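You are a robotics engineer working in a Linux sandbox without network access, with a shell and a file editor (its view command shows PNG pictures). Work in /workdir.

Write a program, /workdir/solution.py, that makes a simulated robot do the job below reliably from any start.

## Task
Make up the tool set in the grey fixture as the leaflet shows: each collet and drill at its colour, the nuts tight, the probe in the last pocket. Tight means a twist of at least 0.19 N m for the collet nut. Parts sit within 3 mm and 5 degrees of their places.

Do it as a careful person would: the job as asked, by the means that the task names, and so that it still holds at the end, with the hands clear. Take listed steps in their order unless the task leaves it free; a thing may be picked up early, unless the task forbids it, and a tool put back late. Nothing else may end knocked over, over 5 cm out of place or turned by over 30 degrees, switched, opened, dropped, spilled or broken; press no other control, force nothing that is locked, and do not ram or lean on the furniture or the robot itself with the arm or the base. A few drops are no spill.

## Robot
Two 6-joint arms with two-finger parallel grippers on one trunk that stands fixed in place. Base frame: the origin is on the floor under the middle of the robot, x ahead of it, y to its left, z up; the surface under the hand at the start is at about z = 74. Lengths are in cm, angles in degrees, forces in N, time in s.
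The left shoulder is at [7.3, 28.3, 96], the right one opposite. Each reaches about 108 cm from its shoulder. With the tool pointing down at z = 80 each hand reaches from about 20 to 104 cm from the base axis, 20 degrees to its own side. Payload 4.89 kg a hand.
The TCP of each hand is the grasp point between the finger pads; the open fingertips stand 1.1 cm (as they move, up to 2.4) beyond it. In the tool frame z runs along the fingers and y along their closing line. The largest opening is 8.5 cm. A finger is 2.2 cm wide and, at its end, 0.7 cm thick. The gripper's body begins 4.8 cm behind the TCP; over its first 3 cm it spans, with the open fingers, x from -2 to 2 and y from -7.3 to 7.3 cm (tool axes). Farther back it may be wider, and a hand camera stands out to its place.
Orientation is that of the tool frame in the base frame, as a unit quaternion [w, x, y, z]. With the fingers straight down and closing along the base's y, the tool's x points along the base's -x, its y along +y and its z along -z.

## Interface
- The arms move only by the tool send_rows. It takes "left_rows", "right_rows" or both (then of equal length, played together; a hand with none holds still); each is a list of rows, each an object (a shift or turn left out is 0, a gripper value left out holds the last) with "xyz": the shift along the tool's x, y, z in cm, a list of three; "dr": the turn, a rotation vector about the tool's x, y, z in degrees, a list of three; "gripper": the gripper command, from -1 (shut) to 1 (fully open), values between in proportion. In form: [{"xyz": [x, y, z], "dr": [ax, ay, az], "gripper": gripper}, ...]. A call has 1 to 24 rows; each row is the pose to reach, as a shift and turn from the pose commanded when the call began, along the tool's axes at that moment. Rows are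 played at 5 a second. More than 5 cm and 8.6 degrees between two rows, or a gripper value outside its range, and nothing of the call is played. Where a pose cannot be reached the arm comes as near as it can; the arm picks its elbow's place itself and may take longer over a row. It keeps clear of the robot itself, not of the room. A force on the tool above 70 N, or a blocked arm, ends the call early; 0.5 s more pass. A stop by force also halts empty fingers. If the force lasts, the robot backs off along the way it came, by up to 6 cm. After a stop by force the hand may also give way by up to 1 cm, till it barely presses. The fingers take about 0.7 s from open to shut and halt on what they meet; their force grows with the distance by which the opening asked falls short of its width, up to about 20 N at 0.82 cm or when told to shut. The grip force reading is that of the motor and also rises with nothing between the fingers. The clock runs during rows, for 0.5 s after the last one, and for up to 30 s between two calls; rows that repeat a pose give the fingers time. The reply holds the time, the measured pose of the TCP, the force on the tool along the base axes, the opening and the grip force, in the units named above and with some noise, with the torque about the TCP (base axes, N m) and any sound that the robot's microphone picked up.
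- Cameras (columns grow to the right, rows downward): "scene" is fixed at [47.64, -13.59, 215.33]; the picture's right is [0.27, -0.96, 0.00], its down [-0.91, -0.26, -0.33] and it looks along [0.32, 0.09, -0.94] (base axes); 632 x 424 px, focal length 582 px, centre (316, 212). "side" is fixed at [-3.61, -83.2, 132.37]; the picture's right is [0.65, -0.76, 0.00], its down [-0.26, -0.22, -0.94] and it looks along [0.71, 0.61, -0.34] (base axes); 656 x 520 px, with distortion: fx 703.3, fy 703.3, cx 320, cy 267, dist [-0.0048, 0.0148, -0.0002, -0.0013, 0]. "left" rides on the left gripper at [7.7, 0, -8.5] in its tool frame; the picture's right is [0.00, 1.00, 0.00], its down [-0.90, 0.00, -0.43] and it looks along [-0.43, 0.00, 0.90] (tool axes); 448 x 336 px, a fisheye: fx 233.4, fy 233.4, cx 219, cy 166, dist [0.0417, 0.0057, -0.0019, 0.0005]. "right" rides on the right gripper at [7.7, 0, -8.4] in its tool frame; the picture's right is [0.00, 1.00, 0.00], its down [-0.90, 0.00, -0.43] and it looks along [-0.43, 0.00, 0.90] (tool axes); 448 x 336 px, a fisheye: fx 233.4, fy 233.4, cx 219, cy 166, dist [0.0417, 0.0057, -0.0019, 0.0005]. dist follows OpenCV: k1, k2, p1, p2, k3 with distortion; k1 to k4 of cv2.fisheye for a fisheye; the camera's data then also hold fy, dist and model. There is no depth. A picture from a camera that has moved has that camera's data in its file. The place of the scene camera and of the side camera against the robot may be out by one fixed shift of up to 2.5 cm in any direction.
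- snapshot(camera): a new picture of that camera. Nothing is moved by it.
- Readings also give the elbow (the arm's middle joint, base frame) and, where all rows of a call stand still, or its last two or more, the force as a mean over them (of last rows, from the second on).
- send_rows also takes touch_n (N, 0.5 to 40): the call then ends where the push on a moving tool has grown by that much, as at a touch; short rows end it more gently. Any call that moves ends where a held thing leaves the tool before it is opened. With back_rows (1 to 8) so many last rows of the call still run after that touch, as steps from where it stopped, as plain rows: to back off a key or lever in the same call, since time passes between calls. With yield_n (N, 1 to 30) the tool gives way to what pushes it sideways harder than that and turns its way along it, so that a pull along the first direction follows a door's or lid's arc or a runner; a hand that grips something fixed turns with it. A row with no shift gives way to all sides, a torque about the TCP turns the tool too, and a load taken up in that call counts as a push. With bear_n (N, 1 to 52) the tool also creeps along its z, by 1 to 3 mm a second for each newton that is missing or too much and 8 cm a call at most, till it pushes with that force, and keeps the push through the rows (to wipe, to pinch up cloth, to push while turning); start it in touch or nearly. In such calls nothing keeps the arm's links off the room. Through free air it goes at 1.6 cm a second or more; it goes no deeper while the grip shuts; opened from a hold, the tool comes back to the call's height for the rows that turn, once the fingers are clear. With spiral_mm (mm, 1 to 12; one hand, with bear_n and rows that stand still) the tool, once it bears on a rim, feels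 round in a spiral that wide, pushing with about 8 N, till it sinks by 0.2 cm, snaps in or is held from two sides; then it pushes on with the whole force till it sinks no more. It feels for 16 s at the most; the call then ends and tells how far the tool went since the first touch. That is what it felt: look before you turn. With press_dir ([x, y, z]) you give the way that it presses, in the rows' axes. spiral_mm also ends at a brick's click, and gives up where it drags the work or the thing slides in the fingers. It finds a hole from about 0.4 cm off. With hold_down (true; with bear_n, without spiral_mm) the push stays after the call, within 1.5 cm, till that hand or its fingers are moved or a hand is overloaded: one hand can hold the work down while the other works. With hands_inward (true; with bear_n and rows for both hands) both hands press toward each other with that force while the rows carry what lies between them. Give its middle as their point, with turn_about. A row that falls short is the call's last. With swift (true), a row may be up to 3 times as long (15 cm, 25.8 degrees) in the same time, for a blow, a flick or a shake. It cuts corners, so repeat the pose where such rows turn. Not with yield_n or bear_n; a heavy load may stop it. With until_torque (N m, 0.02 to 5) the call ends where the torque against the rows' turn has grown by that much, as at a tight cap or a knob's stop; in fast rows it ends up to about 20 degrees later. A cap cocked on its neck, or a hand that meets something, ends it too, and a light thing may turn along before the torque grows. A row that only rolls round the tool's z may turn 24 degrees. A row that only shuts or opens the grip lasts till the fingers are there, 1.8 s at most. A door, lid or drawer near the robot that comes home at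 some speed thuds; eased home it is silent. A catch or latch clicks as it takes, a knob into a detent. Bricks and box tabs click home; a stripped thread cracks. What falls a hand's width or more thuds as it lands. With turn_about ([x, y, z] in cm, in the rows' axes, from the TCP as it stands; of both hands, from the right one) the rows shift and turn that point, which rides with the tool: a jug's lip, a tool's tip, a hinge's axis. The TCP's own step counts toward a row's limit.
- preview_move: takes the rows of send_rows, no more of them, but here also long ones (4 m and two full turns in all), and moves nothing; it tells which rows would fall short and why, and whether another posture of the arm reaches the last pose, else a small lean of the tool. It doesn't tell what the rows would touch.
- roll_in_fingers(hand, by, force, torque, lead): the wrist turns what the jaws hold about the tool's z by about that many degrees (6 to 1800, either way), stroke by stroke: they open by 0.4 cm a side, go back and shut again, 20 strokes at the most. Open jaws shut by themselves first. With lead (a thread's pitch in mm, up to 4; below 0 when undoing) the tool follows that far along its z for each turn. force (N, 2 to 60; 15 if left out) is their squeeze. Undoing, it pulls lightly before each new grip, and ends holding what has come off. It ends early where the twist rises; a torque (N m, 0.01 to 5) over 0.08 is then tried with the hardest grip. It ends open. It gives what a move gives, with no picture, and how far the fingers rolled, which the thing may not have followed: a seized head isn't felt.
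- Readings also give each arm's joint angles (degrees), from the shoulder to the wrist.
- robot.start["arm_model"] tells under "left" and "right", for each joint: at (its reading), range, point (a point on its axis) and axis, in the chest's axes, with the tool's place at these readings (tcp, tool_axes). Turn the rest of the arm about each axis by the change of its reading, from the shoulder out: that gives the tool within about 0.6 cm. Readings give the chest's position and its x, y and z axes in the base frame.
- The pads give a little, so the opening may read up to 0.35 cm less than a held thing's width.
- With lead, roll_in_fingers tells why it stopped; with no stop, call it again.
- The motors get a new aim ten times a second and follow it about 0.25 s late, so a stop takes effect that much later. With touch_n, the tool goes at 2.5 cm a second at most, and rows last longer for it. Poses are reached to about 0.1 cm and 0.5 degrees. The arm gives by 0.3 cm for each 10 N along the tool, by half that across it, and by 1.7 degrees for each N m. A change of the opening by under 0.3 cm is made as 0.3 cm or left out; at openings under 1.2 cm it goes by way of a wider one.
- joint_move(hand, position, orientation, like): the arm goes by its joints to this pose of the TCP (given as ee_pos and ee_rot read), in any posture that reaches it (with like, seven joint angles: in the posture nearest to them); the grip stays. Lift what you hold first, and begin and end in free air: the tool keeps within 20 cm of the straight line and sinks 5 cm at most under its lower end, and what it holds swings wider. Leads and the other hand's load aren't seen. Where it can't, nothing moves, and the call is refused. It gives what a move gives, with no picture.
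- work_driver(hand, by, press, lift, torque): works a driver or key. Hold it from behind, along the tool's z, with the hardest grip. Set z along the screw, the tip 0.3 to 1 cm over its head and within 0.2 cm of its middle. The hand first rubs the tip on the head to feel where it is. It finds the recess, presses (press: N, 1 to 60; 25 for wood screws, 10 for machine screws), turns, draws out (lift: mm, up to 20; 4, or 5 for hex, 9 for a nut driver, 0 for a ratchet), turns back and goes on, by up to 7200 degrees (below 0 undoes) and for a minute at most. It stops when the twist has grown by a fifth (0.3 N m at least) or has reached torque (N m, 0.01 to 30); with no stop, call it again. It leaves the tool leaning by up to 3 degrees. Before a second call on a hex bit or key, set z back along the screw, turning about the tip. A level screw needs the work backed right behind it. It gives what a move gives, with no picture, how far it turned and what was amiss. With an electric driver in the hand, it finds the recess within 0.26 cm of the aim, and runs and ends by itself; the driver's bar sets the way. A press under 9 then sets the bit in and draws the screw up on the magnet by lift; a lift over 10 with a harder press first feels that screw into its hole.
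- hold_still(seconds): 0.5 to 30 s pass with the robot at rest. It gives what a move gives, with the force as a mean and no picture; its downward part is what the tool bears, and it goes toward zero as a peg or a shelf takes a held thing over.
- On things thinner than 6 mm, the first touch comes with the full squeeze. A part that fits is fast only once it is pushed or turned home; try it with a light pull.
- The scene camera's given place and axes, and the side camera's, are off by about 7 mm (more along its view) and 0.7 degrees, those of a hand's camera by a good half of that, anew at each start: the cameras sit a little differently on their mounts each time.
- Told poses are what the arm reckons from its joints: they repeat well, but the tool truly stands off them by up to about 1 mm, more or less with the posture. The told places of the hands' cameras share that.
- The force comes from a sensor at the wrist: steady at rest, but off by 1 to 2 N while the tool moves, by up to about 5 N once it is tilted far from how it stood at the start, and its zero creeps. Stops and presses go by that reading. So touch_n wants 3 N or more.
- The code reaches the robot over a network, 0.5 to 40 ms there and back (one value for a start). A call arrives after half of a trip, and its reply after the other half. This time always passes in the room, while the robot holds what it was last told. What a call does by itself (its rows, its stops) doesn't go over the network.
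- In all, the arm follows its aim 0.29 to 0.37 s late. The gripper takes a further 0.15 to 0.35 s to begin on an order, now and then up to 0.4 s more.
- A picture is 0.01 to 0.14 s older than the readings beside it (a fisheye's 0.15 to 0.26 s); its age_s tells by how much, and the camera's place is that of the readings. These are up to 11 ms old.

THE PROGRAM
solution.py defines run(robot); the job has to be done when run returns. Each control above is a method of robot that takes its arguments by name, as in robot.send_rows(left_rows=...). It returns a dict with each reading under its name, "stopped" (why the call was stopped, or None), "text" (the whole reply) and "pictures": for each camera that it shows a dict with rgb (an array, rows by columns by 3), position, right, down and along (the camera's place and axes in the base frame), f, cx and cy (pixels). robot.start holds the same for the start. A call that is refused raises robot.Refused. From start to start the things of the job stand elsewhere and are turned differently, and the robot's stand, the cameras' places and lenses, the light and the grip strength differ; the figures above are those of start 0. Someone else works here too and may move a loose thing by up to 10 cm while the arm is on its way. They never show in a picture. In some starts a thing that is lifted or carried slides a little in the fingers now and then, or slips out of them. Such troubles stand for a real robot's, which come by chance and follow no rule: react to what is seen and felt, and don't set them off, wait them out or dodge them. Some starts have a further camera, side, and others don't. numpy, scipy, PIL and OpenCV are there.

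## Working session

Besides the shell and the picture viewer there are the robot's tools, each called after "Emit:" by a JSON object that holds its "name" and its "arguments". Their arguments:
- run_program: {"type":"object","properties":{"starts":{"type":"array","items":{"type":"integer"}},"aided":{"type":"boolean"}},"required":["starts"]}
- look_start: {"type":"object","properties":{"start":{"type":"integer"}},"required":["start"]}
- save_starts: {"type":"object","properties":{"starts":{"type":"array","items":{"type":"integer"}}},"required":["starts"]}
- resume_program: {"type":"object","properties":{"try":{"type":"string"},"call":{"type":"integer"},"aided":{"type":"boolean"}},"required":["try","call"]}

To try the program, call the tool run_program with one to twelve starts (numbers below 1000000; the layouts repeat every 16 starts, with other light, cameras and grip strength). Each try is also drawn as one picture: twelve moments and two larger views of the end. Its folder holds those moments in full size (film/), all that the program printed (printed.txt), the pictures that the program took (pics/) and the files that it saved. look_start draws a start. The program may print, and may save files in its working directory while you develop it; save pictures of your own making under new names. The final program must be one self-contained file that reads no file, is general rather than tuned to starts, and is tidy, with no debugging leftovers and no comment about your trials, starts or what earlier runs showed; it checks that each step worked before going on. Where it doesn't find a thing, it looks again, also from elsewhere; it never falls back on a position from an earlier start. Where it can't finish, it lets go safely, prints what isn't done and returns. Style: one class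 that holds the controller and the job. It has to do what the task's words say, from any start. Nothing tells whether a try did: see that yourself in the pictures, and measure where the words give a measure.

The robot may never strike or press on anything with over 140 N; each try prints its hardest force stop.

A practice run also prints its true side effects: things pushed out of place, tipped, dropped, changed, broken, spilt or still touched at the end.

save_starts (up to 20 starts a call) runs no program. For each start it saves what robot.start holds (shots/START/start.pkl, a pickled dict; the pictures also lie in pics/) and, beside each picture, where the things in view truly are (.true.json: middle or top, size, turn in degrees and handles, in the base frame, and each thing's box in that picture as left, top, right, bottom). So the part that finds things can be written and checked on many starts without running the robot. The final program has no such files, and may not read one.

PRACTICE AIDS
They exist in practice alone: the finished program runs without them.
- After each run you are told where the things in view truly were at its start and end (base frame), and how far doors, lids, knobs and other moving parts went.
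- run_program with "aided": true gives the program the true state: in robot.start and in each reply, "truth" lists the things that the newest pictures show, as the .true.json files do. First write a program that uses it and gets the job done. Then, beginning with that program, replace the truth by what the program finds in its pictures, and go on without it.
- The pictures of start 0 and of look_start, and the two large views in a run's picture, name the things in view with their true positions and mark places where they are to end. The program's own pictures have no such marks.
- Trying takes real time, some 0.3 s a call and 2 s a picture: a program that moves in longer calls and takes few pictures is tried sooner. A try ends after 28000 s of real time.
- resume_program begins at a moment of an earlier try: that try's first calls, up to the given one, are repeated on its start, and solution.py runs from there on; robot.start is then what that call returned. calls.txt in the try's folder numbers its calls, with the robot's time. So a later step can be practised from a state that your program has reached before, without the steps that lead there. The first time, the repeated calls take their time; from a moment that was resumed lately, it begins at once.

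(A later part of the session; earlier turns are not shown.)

```bash
cd /workdir/dev/src; cat a_head.py b_geom.py c_kinds.py
```

```text
"""Make up the tool set as the leaflet shows: holders, collets, drills, nuts and, last, the probe.

The hand cameras are calibrated on the fixture and find every thing by fitting its outline to their
pictures. Grasps and paths are searched against the things found, and each step is checked by sight
or by feel. Lengths are in cm, angles in degrees, forces in N and torques in N m.
"""
import itertools
from contextlib import suppress
from functools import lru_cache
from types import SimpleNamespace as Record

import cv2
import numpy as np
from scipy.spatial.transform import Rotation

X, Y, UP = np.eye(3)
SIDE = {"left": 1, "right": -1}
TABLE = 74.0
OPEN = 8.5
LENS = np.array([7.68, 0.0, -8.43])
LENS_AXES = np.array([[0, 1, 0], [-0.9025, 0, -0.4308], [-0.4308, 0, 0.9025]]).T
STAND_OFF = 6.0  # from where the hand goes straight in to a grip
FAR = 3.0  # clearances beyond this are all alike


# ---------------------------------------------------------------------------------- geometry

def norm(v):
    return np.linalg.norm(v, axis=-1)


def unit(v):
    return v / (norm(v)[..., None] + 1e-12)


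def dot(a, b):
    return (a * b).sum(-1)


def turn(vector):
    """Rotation matrices for rotation vectors in degrees."""
    vector = np.asarray(vector, float)
    matrices = Rotation.from_rotvec(vector.reshape(-1, 3), degrees=True).as_matrix()
    return matrices.reshape(vector.shape + (3,))


def yaw(angle):
    return turn(np.multiply.outer(angle, UP))


def turn_between(a, b):
    """The rotation vectors, in the axes of a, that lead from the frames a to the frames b."""
    return Rotation.from_matrix(np.swapaxes(a, -1, -2) @ b).as_rotvec(degrees=True)


def frame(z, x):
    """Frames with the given z axes and their x axes as near to x as they can be."""
    z = unit(np.asarray(z, float))
    y = unit(np.cross(z, x))
    return np.stack(np.broadcast_arrays(np.cross(y, z), y, z), -1)


def heading(angle):
    angle = np.radians(angle)
    return np.stack([np.cos(angle), np.sin(angle), np.zeros_like(angle)], -1)


def apply(rot, v):
    return np.einsum("...ij,...j->...i", rot, v)


def without(things, others):
    return [thing for thing in things if not any(thing is other for other in others)]


def grid(*axes):
    """Every combination of the values, as one flat array for each axis."""
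    return [a.ravel() for a in np.meshgrid(*axes, indexing="ij")]


# ------------------------------------------------------------------------------------- arms

UPPER_ARM, FOREARM, WRIST_SIDE, WRIST_DROP, HAND_LENGTH = 42.5, 39.2, 13.35, 10.0, 24.2
JOINT_RANGE = np.array([[-100, -85, 12, -58, 28, -171], [100, 105, 150, 265, 152, 171]])


def shoulder(hand):
    return np.array([6.0, 42.0 * SIDE[hand], 96.0])


def arm_joints(hand, pos, rot):
    """The joint angles that put the tool at the poses, and whether they are within range."""
    mirror = np.array([1, SIDE[hand], 1])
    x, z = rot[..., 0] * mirror, rot[..., 2] * mirror
    wrist = (pos - shoulder(hand)) * mirror - HAND_LENGTH * z
    offset = np.arcsin(np.minimum(1, WRIST_SIDE / norm(wrist[..., :2])))
    swing = np.degrees(np.arctan2(wrist[..., 1], wrist[..., 0]) + offset)
    out, across = heading(swing), heading(swing + 90)
    drop = -unit(np.cross(across, z))
    far, high = dot(wrist - WRIST_DROP * drop, out), (wrist - WRIST_DROP * drop)[..., 2]
    bend = (far ** 2 + high ** 2 - UPPER_ARM ** 2 - FOREARM ** 2) / (2 * UPPER_ARM * FOREARM)
    elbow = np.arccos(np.clip(bend, -1, 1))
    lift = np.arctan2(far, high) - np.arctan2(FOREARM * np.sin(elbow), UPPER_ARM + FOREARM * np.cos(elbow))
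    nod = lift + elbow + np.pi / 2 - np.arctan2(dot(drop, out), drop[..., 2])
    nod = (nod + 1.33) % (2 * np.pi) - 1.33
    sway = np.arccos(np.clip(-dot(z, across), -1, 1))
    roll = np.arctan2(dot(np.cross(drop, x), z), -dot(drop, x))
    joints = np.degrees(np.stack([-np.radians(swing), lift, elbow, nod, sway, roll], -1))
    return joints, ((joints > JOINT_RANGE[0]) & (joints < JOINT_RANGE[1])).all(-1)


def arm_shape(hand, joints):
    """The tool's poses at the joint angles, and spheres that cover the forearm and the wrist."""
    mirror = np.array([1, SIDE[hand], 1])
    out, across = heading(-joints[..., 0]), heading(90 - joints[..., 0])
    _, lift, elbow, nod, sway, roll = np.moveaxis(np.radians(joints)[..., None], -2, 0)

    def leaning(angle):
        return np.sin(angle) * out + np.cos(angle) * UP

    fore, drop = leaning(lift + elbow), leaning(lift + elbow + np.pi / 2 - nod)
    first = UPPER_ARM * leaning(lift) + FOREARM * fore
    second = first - WRIST_SIDE * across
    wrist = second + WRIST_DROP * drop
    z = np.sin(sway) * np.cross(across, drop) - np.cos(sway) * across
    x = np.sin(roll) * np.cross(z, drop) - np.cos(roll) * drop
    centres = [first - 24 * fore, first - 16 * fore, first - 8 * fore, first, first + 2 * across,
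               (first + second) / 2, second, second - 2 * drop, (second + wrist) / 2, wrist, wrist - 2 * z]
    centres = np.stack(centres, -2) * mirror + shoulder(hand)
    return (wrist + HAND_LENGTH * z) * mirror + shoulder(hand), frame(z * mirror, x * mirror), centres


def finger_tip(opening):
    """How far the fingertips stand beyond the TCP."""
    return np.sqrt(5.75 ** 2 - (opening / 2 - 0.57) ** 2) - 3.3


@lru_cache(maxsize=None)
def hand_spheres(opening):
    """Rows of (x, y, z, radius) in the tool frame that cover the gripper and its camera."""
    pad, tip = opening / 2, finger_tip(opening)
    root, knuckle = tip - 4.45, (6.2, -6.4 - 2.3 * opening / OPEN)
    bars = [((pad + 0.38, tip - 0.38), (pad + 0.38, root + 0.7), (-0.72, 0, 0.72), 0.38, 6),
            ((pad, tip), (pad + 0.75, tip), (-1.1, 0, 1.1), 0.0, 2),
            ((pad + 0.85, tip - 1.1), (pad + 0.85, root), (-0.58, 0.58), 0.52, 5),
            ((pad + 1.5, root - 0.65), (pad + 2.5, root - 0.65), (-0.7, 0.7), 0.7, 2),
            ((pad + 2.5, root - 0.65), knuckle, (-0.5, 0.5), 0.9, 5),
            ((pad + 0.75, root), (1.3, -7.75), (-1.3, 1.3), 0.65, 5),
            ((5.0, knuckle[1] - 1), (2.2, -7.0), (0,), 2.0, 2)]
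    spheres = [(x, side * y, z, radius) for start, end, xs, radius, count in bars
               for y, z in np.linspace(start, end, count) for x in xs for side in (1, -1)]
    spheres += [(0, 0, -7.0, 2.0), (8.0, 0, -10.0, 2.6), (5.5, 0, -11.5, 2.0)]
    spheres += [(-4.4, y, z, 1.4) for y in (-0.8, 0.8) for z in (-9.7, -11.5, -13.3)]
    return np.array(spheres + [(0, 0, z, 4.2) for z in (-11.5, -14.5, -17.5, -20.5)])


# ----------------------------------------------------------------------------------- shapes

PLAIN, STEEL, DARK, GREY, LIGHT, WOOD, GOLD, RED, BLUE, GREEN, YELLOW, BARE = range(-1, 11)
METALS = STEEL, GREY, LIGHT
COLOURS = {"red": RED, "blue": BLUE, "green": GREEN, "yellow": YELLOW}
CELL, RIM = 0.05, 9.5  # the raster that holds the distance to a turned part, and its margin


def creases(rows):
    """Edge points, each with its tangent and the normal, inward way and material of its two faces."""
    fields = ("point", "tangent", "normal", "inward", "material")
    return Record(**{name: np.array(column) for name, column in zip(fields, zip(*rows))})


def turned(name, profile, **facts):
    """A solid of revolution about z from rows of (height, radius, material from there on)."""
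    corners = np.array([row[:2] for row in profile], float)
    materials = np.array([row[2] for row in profile[:-1]])
    ways = unit(np.diff(corners, axis=0))
    rows, walls, skin = [], [], []
    for i, (height, radius) in enumerate(corners[1:-1]):
        for out in heading(np.linspace(0, 360, int(8 + 14 * radius), endpoint=False)):
            before, after = (a * UP + r * out for a, r in ways[i:i + 2])
            rows.append((height * UP + radius * out, np.cross(UP, out),
                         [a * out - r * UP for a, r in ways[i:i + 2]], [-before, after], materials[i:i + 2]))
    for start, end, way, material in zip(corners, corners[1:], ways, materials):
        if end[0] - start[0] > 0.25:
            shares = np.linspace(0, 1, int((end[0] - start[0]) / 0.3) + 3)[1:-1, None]
            walls += [(*point, *way, material) for point in start + shares * (end - start)]
        for height, radius in np.linspace(start, end, int(norm(end - start)) + 2)[:-1]:
            skin += [(*(height * UP + radius * out), 0) for out in heading(np.arange(0, 360, 45.0))]
    length, radius = corners.max(0)
    solid = np.zeros((int((radius + RIM) / CELL), int((length + 2 * RIM) / CELL)), np.uint8)
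    cv2.fillPoly(solid, [np.round((corners + [RIM, 0]) / CELL).astype(np.int32)], 1)
    outside, inside = (cv2.distanceTransform(mask, cv2.DIST_L2, cv2.DIST_MASK_PRECISE) for mask in (1 - solid, solid))
    return Record(name=name, boxes=None, length=length, radius=radius, middle=length / 2 * UP, creases=creases(rows),
                  walls=np.array(walls), spheres=np.unique(np.round(skin, 2), axis=0),
                  distance=(outside - inside) * CELL, **facts)


def cuboid(name, size, top=PLAIN, sides=PLAIN, extras=(), marks=(), count=1, holds=(), holes=()):
    """A block that stands on its origin; extras are further (middle, half size) boxes.

    The families of parts that it holds stand with their feet at its holes.
    """
    half, rows = np.array(size) / 2, list(marks)
    for (i, j), a, b in itertools.product(((2, 0), (2, 1), (0, 1)), (1, -1), (1, -1)):
        one, other, along = a * np.eye(3)[i], b * np.eye(3)[j], np.eye(3)[3 - i - j]
        for share in np.linspace(-0.85, 0.85, int(2 * half @ along / 0.6) + 2):
            rows.append(((one + other + share * along + UP) * half, along, [one, other], [-other, -one],
                         [top if one[2] > 0 else sides, sides]))
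    return Record(name=name, boxes=np.array([(half * UP, half), *extras], float), paint=top, count=count,
                  length=size[2], radius=norm(half[:2]), middle=size[2] * UP, creases=creases(rows),
                  family="block", holds=holds, holes=holes)


def collet(colour, bore):
    paint = COLOURS[colour]
    return turned(f"{colour} collet",
                  [(0, bore, STEEL), (0, 0.85, STEEL), (2.55, 1.2, paint), (2.75, 1.22, paint), (3.5, 0.87, paint),
                   (3.5, bore, PLAIN), (0, bore, PLAIN)], family="collet", count=1, paint=paint)


def drill(colour, radius, length):
    paint = COLOURS[colour]
    return turned(f"{colour} drill",
                  [(0, 0, PLAIN), (0, radius, PLAIN), (4.9, radius, paint), (5.73, radius, GOLD),
                   (length - 0.6 * radius, radius, GOLD), (length, 0, GOLD)],
                  family="drill", count=1, paint=paint)


SHANK = [(0, 0, STEEL), (0, 0.4, STEEL), (0.2, 0.55, STEEL), (0.65, 0.55, STEEL), (0.9, 0.35, STEEL),
         (1.8, 0.35, STEEL), (1.8, 0.52, STEEL), (2.1, 0.52, STEEL), (2.1, 0.88, STEEL),
         (6.87, 1.59, DARK), (6.87, 2.25, DARK), (8.87, 2.25, DARK)]
HOLDER = turned("holder", [*SHANK, (8.87, 1.55, STEEL), (12.4, 1.55, LIGHT), (12.4, 1.33, PLAIN), (9.7, 1.0, LIGHT),
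                           (9.7, 0.64, PLAIN), (8.8, 0.64, PLAIN), (8.8, 0, PLAIN)], family="holder", count=4, paint=DARK)
PROBE = turned("probe", [*SHANK, (8.87, 2.0, DARK), (11.5, 2.0, RED), (12.5, 2.0, DARK), (13.4, 2.0, DARK),
                         (14.6, 0.92, DARK), (14.6, 0.25, PLAIN), (15.7, 0.25, PLAIN), (16.2, 0.12, PLAIN),
                         (18.6, 0.12, PLAIN), (18.6, 0, PLAIN)], family="probe", count=1, paint=DARK)
NUT = turned("nut", [(0.4, 1.6, PLAIN), (0, 1.6, GREY), (0, 2.05, DARK), (1.85, 2.05, DARK), (2.25, 1.75, GREY),
                     (2.25, 1.05, PLAIN), (1.9, 1.1, PLAIN), (1.5, 1.6, PLAIN), (0.4, 1.6, PLAIN)],
             family="nut", count=4, paint=DARK)
DRILL_SIZES = {"red": (0.3, 8.8), "blue": (0.4, 9.3), "green": (0.5, 9.8), "yellow": (0.6, 10.3)}
COLLETS = {colour: collet(colour, size[0]) for colour, size in DRILL_SIZES.items()}
DRILLS = {colour: drill(colour, *size) for colour, size in DRILL_SIZES.items()}
PARTS = [PROBE, HOLDER, NUT, *COLLETS.values(), *DRILLS.values()]

POCKETS = np.outer([16, 8, 0, -8, -16], Y) + 7.5 * UP
FIXTURE = cuboid(
    "fixture", (8, 40, 7.5), LIGHT, PLAIN,
    extras=[((0, 0, 0.55), (4, 22.5, 0.55)), *((pocket + 0.4 * UP, (0.8, 2.7, 0.4)) for pocket in POCKETS)],
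    marks=[(pocket + 1.67 * out, np.cross(UP, out), [UP, -out], [out, -UP], [LIGHT, PLAIN])
           for pocket in POCKETS for out in heading(np.r_[-48:49:8.0, 132:229:8.0])],
    holds=("holder", "probe"), holes=POCKETS - 6.3 * UP)
RACK = cuboid("rack", (20.8, 6.9, 7.5), BLUE, BLUE, count=2, holds=("holder", "probe"),
              holes=[(x, 0, 0.6) for x in (-7.4, 0, 7.4)])
TRAY = cuboid("tray", (4, 20, 1.4), DARK, DARK, holds=("collet",), holes=[(0, y, 0.45) for y in (-7.5, -2.5, 2.5, 7.5)])
BLOCK = cuboid("drill block", (5, 20, 3.4), WOOD, holds=("drill",), holes=[(0, y, 0.6) for y in (-7.5, -2.5, 2.5, 7.5)])
LEAFLET_FOOT = cuboid("leaflet", (6, 42, 0.1), LIGHT, PLAIN)
LEAFLET = cuboid("leaflet", (0.3, 42, 29.7), LIGHT, LIGHT, extras=[((7, 0, 13), (7.6, 21.6, 17.5))])


def unseen(pos, size, rot=np.eye(3)):
    """A space that the arms keep out of because nothing is known of it."""
    return Record(kind=cuboid("unseen space", size), pos=pos, rot=rot)


def distance_to(thing, points):
    """The signed distance from the points to the thing."""
    local, kind = (points - thing.pos) @ thing.rot, thing.kind
    if kind.boxes is None:
        rows, columns = kind.distance.shape
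        row = np.minimum(norm(local[..., :2]) / CELL + 0.5, rows - 1).astype(int)
        return kind.distance[row, np.clip((local[..., 2] + RIM) / CELL + 0.5, 0, columns - 1).astype(int)]
    nearest = np.inf
    for middle, half in kind.boxes:
        beyond = np.abs(local - middle) - half
        nearest = np.minimum(nearest, norm(np.maximum(beyond, 0)) + np.minimum(beyond.max(-1), 0))
    return nearest


def middle_of(thing):
    return thing.pos + thing.rot @ thing.kind.middle


def skin_of(part):
    """Points all over a part's surface."""
    return part.pos + part.kind.spheres[:, :3] @ part.rot.T


def contour(thing, eye, whole=False):
    """The points of the thing's outline as seen from the eye: place, tangent, inward way and material.

    Unless the whole is asked for, these are only the points that their material's colour marks.
    """
    edges, local, unmarked = thing.kind.creases, (eye - thing.pos) @ thing.rot, PLAIN - whole
    shown = np.where(dot(edges.normal, (local - edges.point)[:, None]) > 0, edges.material, PLAIN - 1)
    keep = np.flatnonzero((shown.max(1) > unmarked) & (shown[:, 0] != shown[:, 1]))
    face = shown[keep].argmax(1)
    parts = [(edges.point[keep], edges.tangent[keep], edges.inward[keep, face], shown[keep, face])]
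    if thing.kind.boxes is None:
        height, radius, rise, spread, material = thing.kind.walls.T
        grazing = (radius + spread / rise * (local[2] - height)) / (norm(local[:2]) + 1e-6)
        keep = (np.abs(grazing) < 1) & (material > unmarked)
        shown = np.where((material == STEEL) & (not whole), 0.8 * radius, radius)  # the rim of steel mirrors the table
        for side in (1, -1):
            out = heading(np.degrees(np.arctan2(local[1], local[0]) + side * np.arccos(grazing[keep])))
            parts.append((shown[keep, None] * out + height[keep, None] * UP,
                          spread[keep, None] * out + rise[keep, None] * UP, -out, material[keep].astype(int)))
    point, tangent, inward, material = (np.concatenate(column) for column in zip(*parts))
    point, keep = point @ thing.rot.T + thing.pos, slice(None)
    if thing.kind.boxes is None:
        sight = point + np.geomspace(0.3, 9, 14)[:, None, None] * unit(eye - point)
        keep = distance_to(thing, sight).min(0) > np.where((material == STEEL) & (not whole), -0.4, -0.11)
        keep &= (material != LIGHT) | (whole or thing.rot[2, 2] > 0.7)  # steel shines white only where it faces up
    return point[keep], tangent[keep] @ thing.rot.T, inward[keep] @ thing.rot.T, material[keep]


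def bounds(thing):
    """The lowest and the highest corner of an upright box around the thing."""
    if thing.kind.boxes is None:
        ends = np.array([thing.pos, thing.pos + thing.kind.length * thing.rot[:, 2]])
        return ends.min(0) - thing.kind.radius, ends.max(0) + thing.kind.radius
    middles = thing.kind.boxes[:, 0] @ thing.rot.T + thing.pos
    halves = thing.kind.boxes[:, 1] @ np.abs(thing.rot.T)
    return (middles - halves).min(0), (middles + halves).max(0)
```

```bash
cd /workdir/dev/src; cat d_pics.py d2_detect.py
```

```text
# --------------------------------------------------------------------------------- pictures

TABLE_COLOUR = np.array([0.66, 0.52, 0.38], np.float32)
SPREAD_OF_MOUNT = np.array([0.4, 0.4, 0.8, 0.5, 0.5, 0.5])


def lens_curve(view, angle):
    """How far from the picture's centre, in focal lengths, a ray at that angle lands."""
    if view.dist is None:
        return np.tan(np.minimum(angle, 1.5))
    return angle * np.polyval([*view.dist[::-1], 1], angle * angle)


def project(view, points):
    local = (points - view.pos) @ view.rot
    aside = norm(local[..., :2]) + 1e-9
    scale = view.focal * lens_curve(view, np.minimum(np.arctan2(aside, local[..., 2]), 1.5)) / aside
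    return view.centre + local[..., :2] * scale[..., None]


def likeness(view, material, pixels):
    """How much the view shows the material at the pixels; zero outside the picture."""
    flat = pixels.reshape(-1, 2).astype(np.float32)
    sheet = np.resize(flat, (len(flat) // 256 + 1, 256, 2))
    values = cv2.remap(view.maps[material], sheet, None, cv2.INTER_LINEAR, borderValue=100).ravel()
    return values[:len(flat)].reshape(pixels.shape[:-1]) / np.float32(100) - 1


def material_maps(colour):
    """For each material, how much each pixel looks like it: about 1 where it does, 0 or less where not."""
    red, green, blue = np.moveaxis(colour, -1, 0)
    most = colour.max(-1)
    scale = most + 0.1
    grey = (blue - red) / scale / 0.36 + 1.0
    return [grey,
            (0.62 - most) / 0.45,
            1.4 * grey - 0.3,
            (colour.min(-1) - 0.38) / 0.25,
            np.minimum(green - 0.52, red - blue - 0.17) / 0.18,
            (np.minimum(red, green) - blue) / scale / 0.3 - 0.6,
            (red - green) / scale / 0.45 - 0.4,
            (blue - red) / scale / 0.5,
            (green - np.maximum(red, blue)) / scale / 0.3,
            (np.minimum(red, green) - blue) / scale / 0.45 - 0.4,
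            2 - norm(unit(colour) - unit(TABLE_COLOUR)) / 0.05 - np.maximum(0.3 - most, 0) / 0.05]


def make_view(picture, hand, opening):
    """A picture with its camera, its colours balanced on the table's, and the fingers blanked out."""
    axes = np.stack([picture["right"], picture["down"], picture["along"]], 1)
    told = (np.array(picture["position"], float), Rotation.from_matrix(axes).as_matrix())
    view = Record(hand=hand, told=told, pos=told[0], rot=told[1], focal=picture["f"],
                  centre=np.array([picture["cx"], picture["cy"]], float),
                  dist=np.array(picture["dist"]) if picture.get("model") == "fisheye" else None)
    colour = cv2.GaussianBlur(np.asarray(picture["rgb"], np.float32) / 255, (0, 0), 0.6)
    view.free = np.zeros(colour.shape[:2], np.uint8)
    view.free[3:-3, 3:-3] = 1
    if hand:
        lens = Record(**{**vars(view), "pos": LENS, "rot": LENS_AXES})
        spheres = hand_spheres(round(opening, 1))
        spheres = spheres[spheres[:, 2] > -9]
        sizes = view.focal * (spheres[:, 3] + 0.4) / norm(spheres[:, :3] - LENS)
        for pixel, size in zip(project(lens, spheres[:, :3]), sizes):
            cv2.circle(view.free, tuple(int(c) for c in pixel), int(size) + 2, 0, -1)
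    view.depth = view.free * np.float32(1e3)
    red, green, blue = np.moveaxis(colour, -1, 0) + 0.01
    tan = (view.free > 0) & (red > 1.08 * green) & (green > 1.12 * blue) & (red < 2.8 * blue) & (red > 0.2)
    table = TABLE_COLOUR
    if tan.sum() > 500:
        table = np.median(colour[tan & (green >= np.percentile(green[tan], 30))], axis=0)
    colour *= TABLE_COLOUR / table
    view.maps = [np.clip(100 * layer + 100.5, 0, 250).astype(np.uint8) for layer in material_maps(colour)]
    view.tones = np.clip(200 * np.sqrt(colour), 0, 255).astype(np.uint8)
    return view


def remount(view, mount):
    """Put the view's camera where the correction of its mount says."""
    view.pos, view.rot = view.told[0] + view.told[1] @ mount[:3], view.told[1] @ turn(mount[3:])


def shade(view, blocks):
    """Note for each pixel how far it sees before one of the blocks is in the way."""
    rows, columns = view.free.shape
    pixels = np.dstack(np.meshgrid(np.arange(0.5, columns, 2), np.arange(0.5, rows, 2))) - view.centre
    angles = np.linspace(0, 1.5, 200)
    angle = np.interp(norm(pixels) / view.focal, lens_curve(view, angles), angles)[..., None]
    rays = np.dstack([np.sin(angle) * unit(pixels), np.cos(angle)]) @ view.rot.T
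    depth = np.full(rays.shape[:2], 1e3, np.float32)
    for block in blocks:
        middle, half = block.kind.boxes[0]
        eye, ways = (view.pos - block.pos) @ block.rot - middle, rays @ block.rot + 1e-9
        slabs = np.abs((half - 0.1) / ways)
        enter, leave = (-eye / ways - slabs).max(-1), (-eye / ways + slabs).min(-1)
        depth = np.where((enter < leave) & (enter > 0), np.minimum(depth, enter + 0.4), depth)
    view.depth = cv2.resize(depth.astype(np.float32), (columns, rows), interpolation=cv2.INTER_NEAREST) * view.free


def in_sight(view, points, pixels):
    rows, columns = view.depth.shape
    column, row = np.moveaxis(np.clip(pixels + 0.5, 0, [columns - 1, rows - 1]).astype(int), -1, 0)
    return view.depth[row, column] > norm(points - view.pos)


def pictured(view, point, tangent, inward):
    """Outline points in a view: their pixels, the pixels per cm and the ways along and into the outline."""
    pixel = project(view, point)
    slope = np.stack([project(view, point + 0.01 * axis) - pixel for axis in np.eye(3)], -1) / 0.01
    along = apply(slope, tangent)
    across = unit(along[:, ::-1] * [1, -1])
    return pixel, slope, along, across * np.where(dot(across, apply(slope, inward)) < 0, -1, 1)[:, None]


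def edge_profiles(thing, view, offsets):
    """Samples across the thing's outline in a view, at offsets in pixels that count inward."""
    point, tangent, inward, material = contour(thing, view.pos)
    pixel, slope, along, across = pictured(view, point, tangent, inward)
    keep = in_sight(view, point, pixel) & (norm(along) > 0.25 * norm(slope).mean(-1))
    point, material, pull = point[keep], material[keep], np.einsum("nij,ni->nj", slope[keep], across[keep])
    pixels = pixel[keep, None] + offsets[:, None] * across[keep, None]
    values = np.zeros(pixels.shape[:2])
    for index in np.unique(material):
        values[material == index] = likeness(view, index, pixels[material == index])
    return point, pull, material, values


def find_edges(thing, view, reach):
    """Where the picture shows the thing's outline: points, pixels per cm, offsets in pixels and weights."""
    reach = max(1.5, reach * view.focal / norm(middle_of(thing) - view.pos))
    offsets = np.arange(-int(2 * reach) - 3, int(2 * reach) + 4) / 2
    point, pull, material, values = edge_profiles(thing, view, offsets)
    steps, offsets = values[:, 4:] - values[:, :-4], offsets[2:-2]
    best = (steps * (1 - 0.4 * (offsets / offsets[-1]) ** 2)).argmax(1)
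    height = steps[np.arange(len(best)), best]
    peak = np.maximum(steps - height[:, None] / 2, 0) * (np.abs(offsets - offsets[best, None]) < 2.1)
    weight = np.clip(height / 0.3 - 0.2, 0, 1) * (best > 0) * (best < len(offsets) - 1)
    return point, pull, material, dot(peak, offsets) / (peak.sum(1) + 1e-9), weight, reach


def fit(thing, views, modes, reaches, mount=None):
    """Move the thing till its outline lies on the pictures' edges.

    Each row of modes is a shift and a turn about its middle that it may well have made. A mount that
    is given is fitted along with it. The edges are sought within each of the reaches in turn.
    """
    modes, count = np.asarray(modes, float), len(modes)
    first_middle, first_rot = middle_of(thing), thing.rot
    state = np.r_[np.zeros(count + BARE), [] if mount is None else mount / SPREAD_OF_MOUNT]
    for reach in reaches:
        rows = []
        for view in views:
            point, pull, material, offset, weight, pixels = find_edges(thing, view, reach)
            bleed = 0.6 * np.eye(BARE)[material]  # each material's edges show a little in or out
            offset = offset - bleed @ state[count:count + BARE]
            effect = np.c_[np.c_[pull, np.radians(np.cross(point - middle_of(thing), pull))] @ modes.T, bleed]
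            weight = weight * np.where(material == STEEL, 0.3, 1) * min(1, 30 / (weight.sum() + 1))
            if mount is not None:
                own = np.c_[pull @ view.rot, np.radians(np.cross(point - view.pos, pull)) @ view.rot]
                effect = np.c_[effect, -own * SPREAD_OF_MOUNT]
            rows.append(np.c_[effect, offset, weight, np.full(len(offset), pixels / 3)])
        rows = np.concatenate(rows)
        effect, (offset, weight, scale) = rows[:, :-3], rows[:, -3:].T
        step = np.zeros(len(state))
        for slack in (3, 2, 1, 1):
            trust = weight / (1 + ((offset - effect @ step) / (slack * scale)) ** 2) / (2 * scale) ** 2
            step = np.linalg.solve((effect.T * trust) @ effect + np.eye(len(state)), (effect.T * trust) @ offset - state)
        state = state + step
        motion = state[:count] @ modes
        thing.rot = turn(motion[3:]) @ first_rot
        thing.pos = first_middle + motion[:3] - thing.rot @ thing.kind.middle
        if mount is not None:
            mount[:] = state[-6:] * SPREAD_OF_MOUNT
            for view in views:
                remount(view, mount)


def agreement(thing, views):
    """For each material of the thing, how well the views show its outline (0 to 1), and from how many points."""
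    sums, counts = np.zeros((2, BARE))
    for view in views:
        _, _, material, values = edge_profiles(thing, view, np.array([-2.2, -1.2, 1.2, 2.2]))
        inside, outside = values[:, 2:].mean(1), values[:, :2].mean(1)
        np.add.at(sums, material, np.clip((inside - outside) / 0.35, -0.5, 1) * np.clip(inside / 0.4, 0, 1))
        np.add.at(counts, material, 1)
    return sums / np.maximum(counts, 1), counts


WAYS = heading(np.arange(16) * 22.5)[:, :2]


def way_of(vectors):
    """The nearest of the sixteen ways."""
    return (vectors[:, :2] @ WAYS.T).argmax(1)


def either_side(image, step):
    """An image as it is a step ahead of each pixel, and a step behind."""
    return [cv2.warpAffine(image, np.c_[np.eye(2), side * step], image.shape[1::-1], borderMode=cv2.BORDER_REPLICATE)
            for side in (-1, 1)]


def rim_maps(view, material, blur):
    """For each inward way, how much each pixel looks like the material's rim. Any edge will do for bare metal."""
    if material == PLAIN:
        sides = [either_side(view.tones / np.float32(200), 1.3 * way) for way in WAYS]
        maps = np.array([np.minimum(norm(inside - outside) / 0.07, 1) for inside, outside in sides])
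        maps = np.maximum(maps - 0.7 * np.roll(maps, 4, 0), 0)
    else:
        sides = [either_side(view.maps[material] / np.float32(100) - 1, 1.3 * way) for way in WAYS]
        maps = [np.clip((inside - outside) / 0.35, 0, 1) * np.clip(inside / 0.4, 0, 1) for inside, outside in sides]
    return np.array([np.pad(cv2.GaussianBlur(layer, (0, 0), blur), 1) for layer in maps])


def moved_in_hand(held, view, pad, hinge):
    """The pose to which a held part has slid or swung about the pads' hinge, or None if the view shows it unmoved."""
    ways = np.array([held.rot[:, 2], np.cross(held.rot[:, 2], hinge), hinge])
    count, maps = len(contour(held, view.pos, True)[0]), lru_cache(lambda *key: rim_maps(view, *key))
    odds = [0.008, 0.03, 0, 0.0007 if held.kind.length > 11 else 0.005]

    def posed(move):
        swing = turn(move[3] * hinge)
        return Record(kind=held.kind, pos=pad + swing @ (held.pos - pad) + move[:3] @ ways, rot=swing @ held.rot)

    def best_near(move, blur, steps, counts):
        *spans, angles = (step * np.arange(-n, n + 1) for step, n in zip(steps, counts))
        options, shifts = [], np.stack(grid(*spans), 1)
        for angle in angles:
            point, tangent, inward, material = contour(posed(move + [0, 0, 0, angle]), view.pos, True)
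            way, material = way_of(pictured(view, point, tangent, inward)[3]), np.where(np.isin(material, METALS), PLAIN, material)
            pixels = project(view, point + (shifts @ ways)[:, None])
            column, row = np.clip(pixels + 1.5, 0, np.add(view.free.shape[::-1], 1)).astype(int).T
            shown = np.zeros(row.shape)
            for index in np.unique(material):
                chosen = material == index
                shown[chosen] = maps(index, blur)[way[chosen, None], row[chosen], column[chosen]]
            moves = move + np.c_[shifts, np.full(len(shifts), angle)]
            scores = norm(np.cross(tangent, unit(point - view.pos))) @ (shown - 0.15) / count - np.abs(moves) @ odds
            options.append((scores.max(), moves[scores.argmax()]))
        return max(options, key=lambda option: option[0])

    closely = 0.7, (0.04, 0.07, 0.07, 0.7), (5, 4, 2, 4)
    score, move = best_near(best_near(np.zeros(4), 1.5, (0.15, 0.2, 0.1, 2.0), (16, 5, 0, 30))[1], *closely)
    return posed(move * [1, 1, 0, 1]) if score > best_near(np.zeros(4), *closely)[0] + 0.05 else None


PITCH = 0.25  # of the maps that look straight down on the table
SURE = 0.4  # the belief from which a sighting counts


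def edge_maps(level):
    """For each of sixteen inward ways, how much a level map shows an outline at or next to each place."""
    maps = []
    for way in WAYS:
        inside, outside = either_side(level, way[::-1] * 0.35 / PITCH)
        edge = np.clip((inside - outside) / 0.35 - 0.1, 0, 1) * np.clip(inside / 0.4, 0, 1)
        edge = (255 * edge).astype(np.uint8)
        maps.append(np.pad(edge // 2 + cv2.dilate(edge, np.ones((3, 3))) // 2, 100))
    return maps


def rest_poses(kind):
    """The ways in which a kind may rest on the table with its middle over the origin, in groups that look alike."""
    if kind.boxes is not None:
        angles = np.arange(-90.0, 90, 4) if kind.radius < 15 else np.arange(-30.0, 31, 2)
        groups = [(yaw(angles), kind.length)]
    else:
        ways = heading(np.arange(0, 360, 7.5 if kind.length > 5 else 22.5))
        groups = [(frame(ways, UP), kind.radius)]
        if kind.family in ("holder", "collet", "nut"):
            leaning = [UP, *(UP + 0.17 * ways[::6])] if kind is HOLDER else [UP]
            groups += [(frame(leaning, X), kind.length / 2), (frame([-UP], X), kind.length / 2)]
    return [[Record(kind=kind, rot=rot, pos=(TABLE + height) * UP - rot @ kind.middle) for rot in rots]
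            for rots, height in groups]


def any_poses(kind):
    """The ways in which a fallen part may lean or lie on other things, in groups by their lean."""
    groups, step = [], 12 if kind.length > 5 else 30
    for lean in np.arange(0, 181, 18 if kind.length > 5 else 30):
        ways = heading(np.linspace(0, 360, int(360 / step * np.sin(np.radians(lean))) + 1, endpoint=False))
        rots = frame(np.sin(np.radians(lean)) * ways + np.cos(np.radians(lean)) * UP, np.cross(UP, ways))
        lowest = ((kind.spheres[:, :3] - kind.middle) @ rots[0, 2]).min()
        groups.append([Record(kind=kind, rot=rot, pos=(TABLE + height - lowest) * UP - rot @ kind.middle)
                       for rot in rots for height in np.arange(0, 11, 0.75)])
    return groups


class Overview:
    """The views laid flat between two corners on the table, to guess where things are."""

    def __init__(self, views, low, high):
        self.views, self.near, self.corner = views, [], np.array([low[0], low[1], 0])
        self.shape = tuple((np.subtract(high, low)[:2] / PITCH).astype(int))
        self.edges = {}
        self.bare = (self.level(TABLE, BARE) > 0.5).astype(np.uint8)
        open_ground = cv2.findNonZero(cv2.dilate(cv2.erode(self.bare, np.ones((13, 13))), np.ones((9, 9))))
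        self.table = 1 if open_ground is None else cv2.fillConvexPoly(np.zeros(self.shape), cv2.convexHull(open_ground), 1)

    def level(self, height, material):
        """How much the views show the material on a level plane."""
        points = (np.dstack([*np.indices(self.shape) * PITCH, np.full(self.shape, height)]) + self.corner).astype(np.float32)
        total, seen = np.zeros((2, *self.shape), np.float32)
        for view in self.views:
            pixels, reach = project(view, points), norm(points - view.pos)
            weight = in_sight(view, points, pixels) * ((view.pos[2] - height) / reach * 30 / reach) ** 2
            total += weight * np.clip(likeness(view, material, pixels), 0, 1)
            seen += weight
        return total / (seen + 0.01)

    def answer(self, rest):
        """For each place, how well the outline of a thing resting there would agree with the views."""
        point, _, inward, material = contour(rest, middle_of(rest) + 300 * UP)
        ways, cells, (rows, columns) = way_of(inward), np.round(point[:, :2] / PITCH).astype(int) + 100, self.shape
        shares = []
        for index in np.unique(material):
            chosen = np.flatnonzero((material == index) & (norm(inward[:, :2]) > 0.02))
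            if len(chosen) > 3:
                height, total = round(np.median(point[chosen, 2]) * 2) / 2, np.zeros(self.shape, np.uint16)
                if (height, index) not in self.edges:
                    self.edges[height, index] = edge_maps(self.level(height, index))
                for i in chosen[:250]:
                    total += self.edges[height, index][ways[i]][cells[i, 0]:, cells[i, 1]:][:rows, :columns]
                shares.append(total / np.float32(255 * len(chosen[:250])))
        return 0.7 * np.mean(shares, axis=0) + 0.3 * np.min(shares, axis=0) if shares else np.zeros(self.shape)

    def guesses(self, rests):
        """The places where a thing in one of the rest poses may be, the likeliest first."""
        best, answers = np.zeros(self.shape, int), np.zeros(self.shape)
        for index, rest in enumerate(rests):
            answer = self.answer(rest) * self.table
            best, answers = np.where(answer > answers, index, best), np.maximum(answer, answers)
        for _ in range(150):
            row, column = np.unravel_index(answers.argmax(), self.shape)
            if answers[row, column] < 0.1:
                return
            rest = rests[best[row, column]]
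            yield Record(kind=rest.kind, rot=rest.rot, pos=rest.pos + self.corner + PITCH * np.array([row, column, 0]),
                         answer=answers[row, column])
            answers[max(row - 6, 0):row + 7, max(column - 6, 0):column + 7] = 0


def freedom(thing, slide, lean):
    """The modes in which a resting thing may be off its supposed pose."""
    axis = thing.rot[:, 2]
    if thing.kind.boxes is not None:
        return [[*slide * X, 0, 0, 0], [*slide * Y, 0, 0, 0], [0, 0, 0, *lean * UP]]
    across = frame(axis, UP + 0.01 * X).T[:2]
    return [*np.c_[np.diag([slide, slide, 0.3 * slide]), np.zeros((3, 3))], *np.c_[np.zeros((2, 3)), lean * across]]


def views_of(thing, views, count=8):
    """The nearest of the views that show the thing."""
    points = thing.pos + np.outer([0.4, 1, 1.6] if thing.kind.boxes is None else [1], thing.rot @ thing.kind.middle)
    shown = [view for view in views if thing.kind.boxes is not None or in_sight(view, points, project(view, points)).any()]
    return sorted(shown, key=lambda view: norm(view.pos - middle_of(thing)))[:count]


def belief(thing, views):
    """How sure it is, from 0 to 1, that the views show the thing at its pose."""
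    scores, counts = agreement(thing, views)
    steel = 0.1 if abs(thing.rot[2, 2]) > 0.9 else 0.7
    weights = np.minimum(counts, 25) * np.where(np.arange(len(counts)) == STEEL, steel, 1)
    paint = thing.kind.paint
    return min(dot(scores, weights) / max(weights.sum(), 1), 1.3 * scores[paint]) * min(1, counts[paint] / 8)


def clashes(thing, other, slack=0.15):
    """Whether the two cannot both be where they are said to be. Upright parts may stand in a block's holes."""
    if thing.kind.boxes is not None:
        return other.kind.boxes is not None and distance_to(other, thing.pos + 0.5 * UP) < 0
    if thing.rot[2, 2] > 0.97 and thing.kind.family in getattr(other.kind, "holds", ()):
        return False
    core = 0.7 * skin_of(thing) + 0.3 * middle_of(thing)
    core += 0.9 * (other.kind is FIXTURE) * UP  # a part may lie between the keys of a pocket
    together = other.kind.boxes is None and norm(middle_of(thing) - middle_of(other)) < min(thing.kind.radius, other.kind.radius)
    return together or distance_to(other, core).min() < -slack


def rests_on(thing, others):
    """Whether the thing touches the table or one of the others."""
    skin = skin_of(thing) if thing.kind.boxes is None else thing.pos[None]
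    return skin[:, 2].min() < TABLE + 0.8 or any(distance_to(other, skin).min() < 0.8 for other in others)


def either_way(thing):
    """A lying part as it is and end for end about its painted zone."""
    kind = thing.kind
    if kind.boxes is not None or abs(thing.rot[2, 2]) > 0.5:
        return [thing]
    mark = np.median(kind.walls[kind.walls[:, 4] == kind.paint, 0])
    return [thing, Record(kind=kind, rot=yaw(180.0) @ thing.rot, pos=thing.pos + 2 * mark * thing.rot[:, 2])]


def search(kinds, overview, known, earlier, poses=rest_poses):
    """The things of these kinds that the views show besides the known ones.

    The guesses come from the overview, the blocks' holes and where things were earlier. They are fitted
    in rounds, and a round skips those that the surest things so far explain.
    """
    streams = [(kind, overview.guesses(rests)) for kind in kinds for rests in poses(kind)]
    for kind in kinds:
        places = [(block.pos + block.rot @ hole, np.eye(3)) for block in known
                  if kind.family in getattr(block.kind, "holds", ()) for hole in block.kind.holes]
        places = [(thing.pos, thing.rot) for thing in earlier if thing.kind is kind] + places
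        streams.append((kind, iter([Record(kind=kind, pos=pos, rot=rot) for pos, rot in places])))
    fitted, taken = [], []
    for _ in range(4):
        sure = known + [thing for thing in taken if thing.belief > 0.62]
        for kind, stream in streams:
            missing = kind.count - sum(other.kind is kind for other in sure)
            free = (guess for guess in stream if not any(clashes(guess, other, 0.7) for other in sure))
            for guess in itertools.islice(free, missing + 3 if missing > 0 else 0):
                for thing in either_way(guess):
                    near = overview.near if overview.near and thing.rot[2, 2] > 0.9 else views_of(thing, overview.views)
                    if near:
                        fit(thing, near, freedom(thing, 0.7, 7), (0.7, 0.6, 0.5, 0.4, 0.3, 0.2, 0.2))
                        thing.belief = belief(thing, near)
                        fitted.append(thing)
        taken = []
        for thing in sorted(fitted, key=lambda thing: -thing.belief * (thing.kind.length * thing.kind.radius) ** 0.2):
            others = known + taken
            if (thing.belief > SURE and sum(other.kind is thing.kind for other in others) < thing.kind.count
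                    and rests_on(thing, others) and not any(clashes(thing, other) for other in others)):
                taken.append(thing)
    return taken


def find_leaflet(overview):
    """The leaflet, which leans back from its lower edge, or None."""
    found = []
    for foot in itertools.islice(overview.guesses(rest_poses(LEAFLET_FOOT)[0]), 4):
        leaflet = Record(kind=LEAFLET, pos=foot.pos - 3 * foot.rot[:, 0], rot=foot.rot @ turn([0, 28.6, 0]))
        fit(leaflet, overview.views, freedom(leaflet, 1, 3), (3, 2, 1.5, 1, 0.5, 0.3))
        found.append((belief(leaflet, overview.views), len(found), leaflet))
    return max(found)[2] if found and max(found)[0] > 0.6 else None
```

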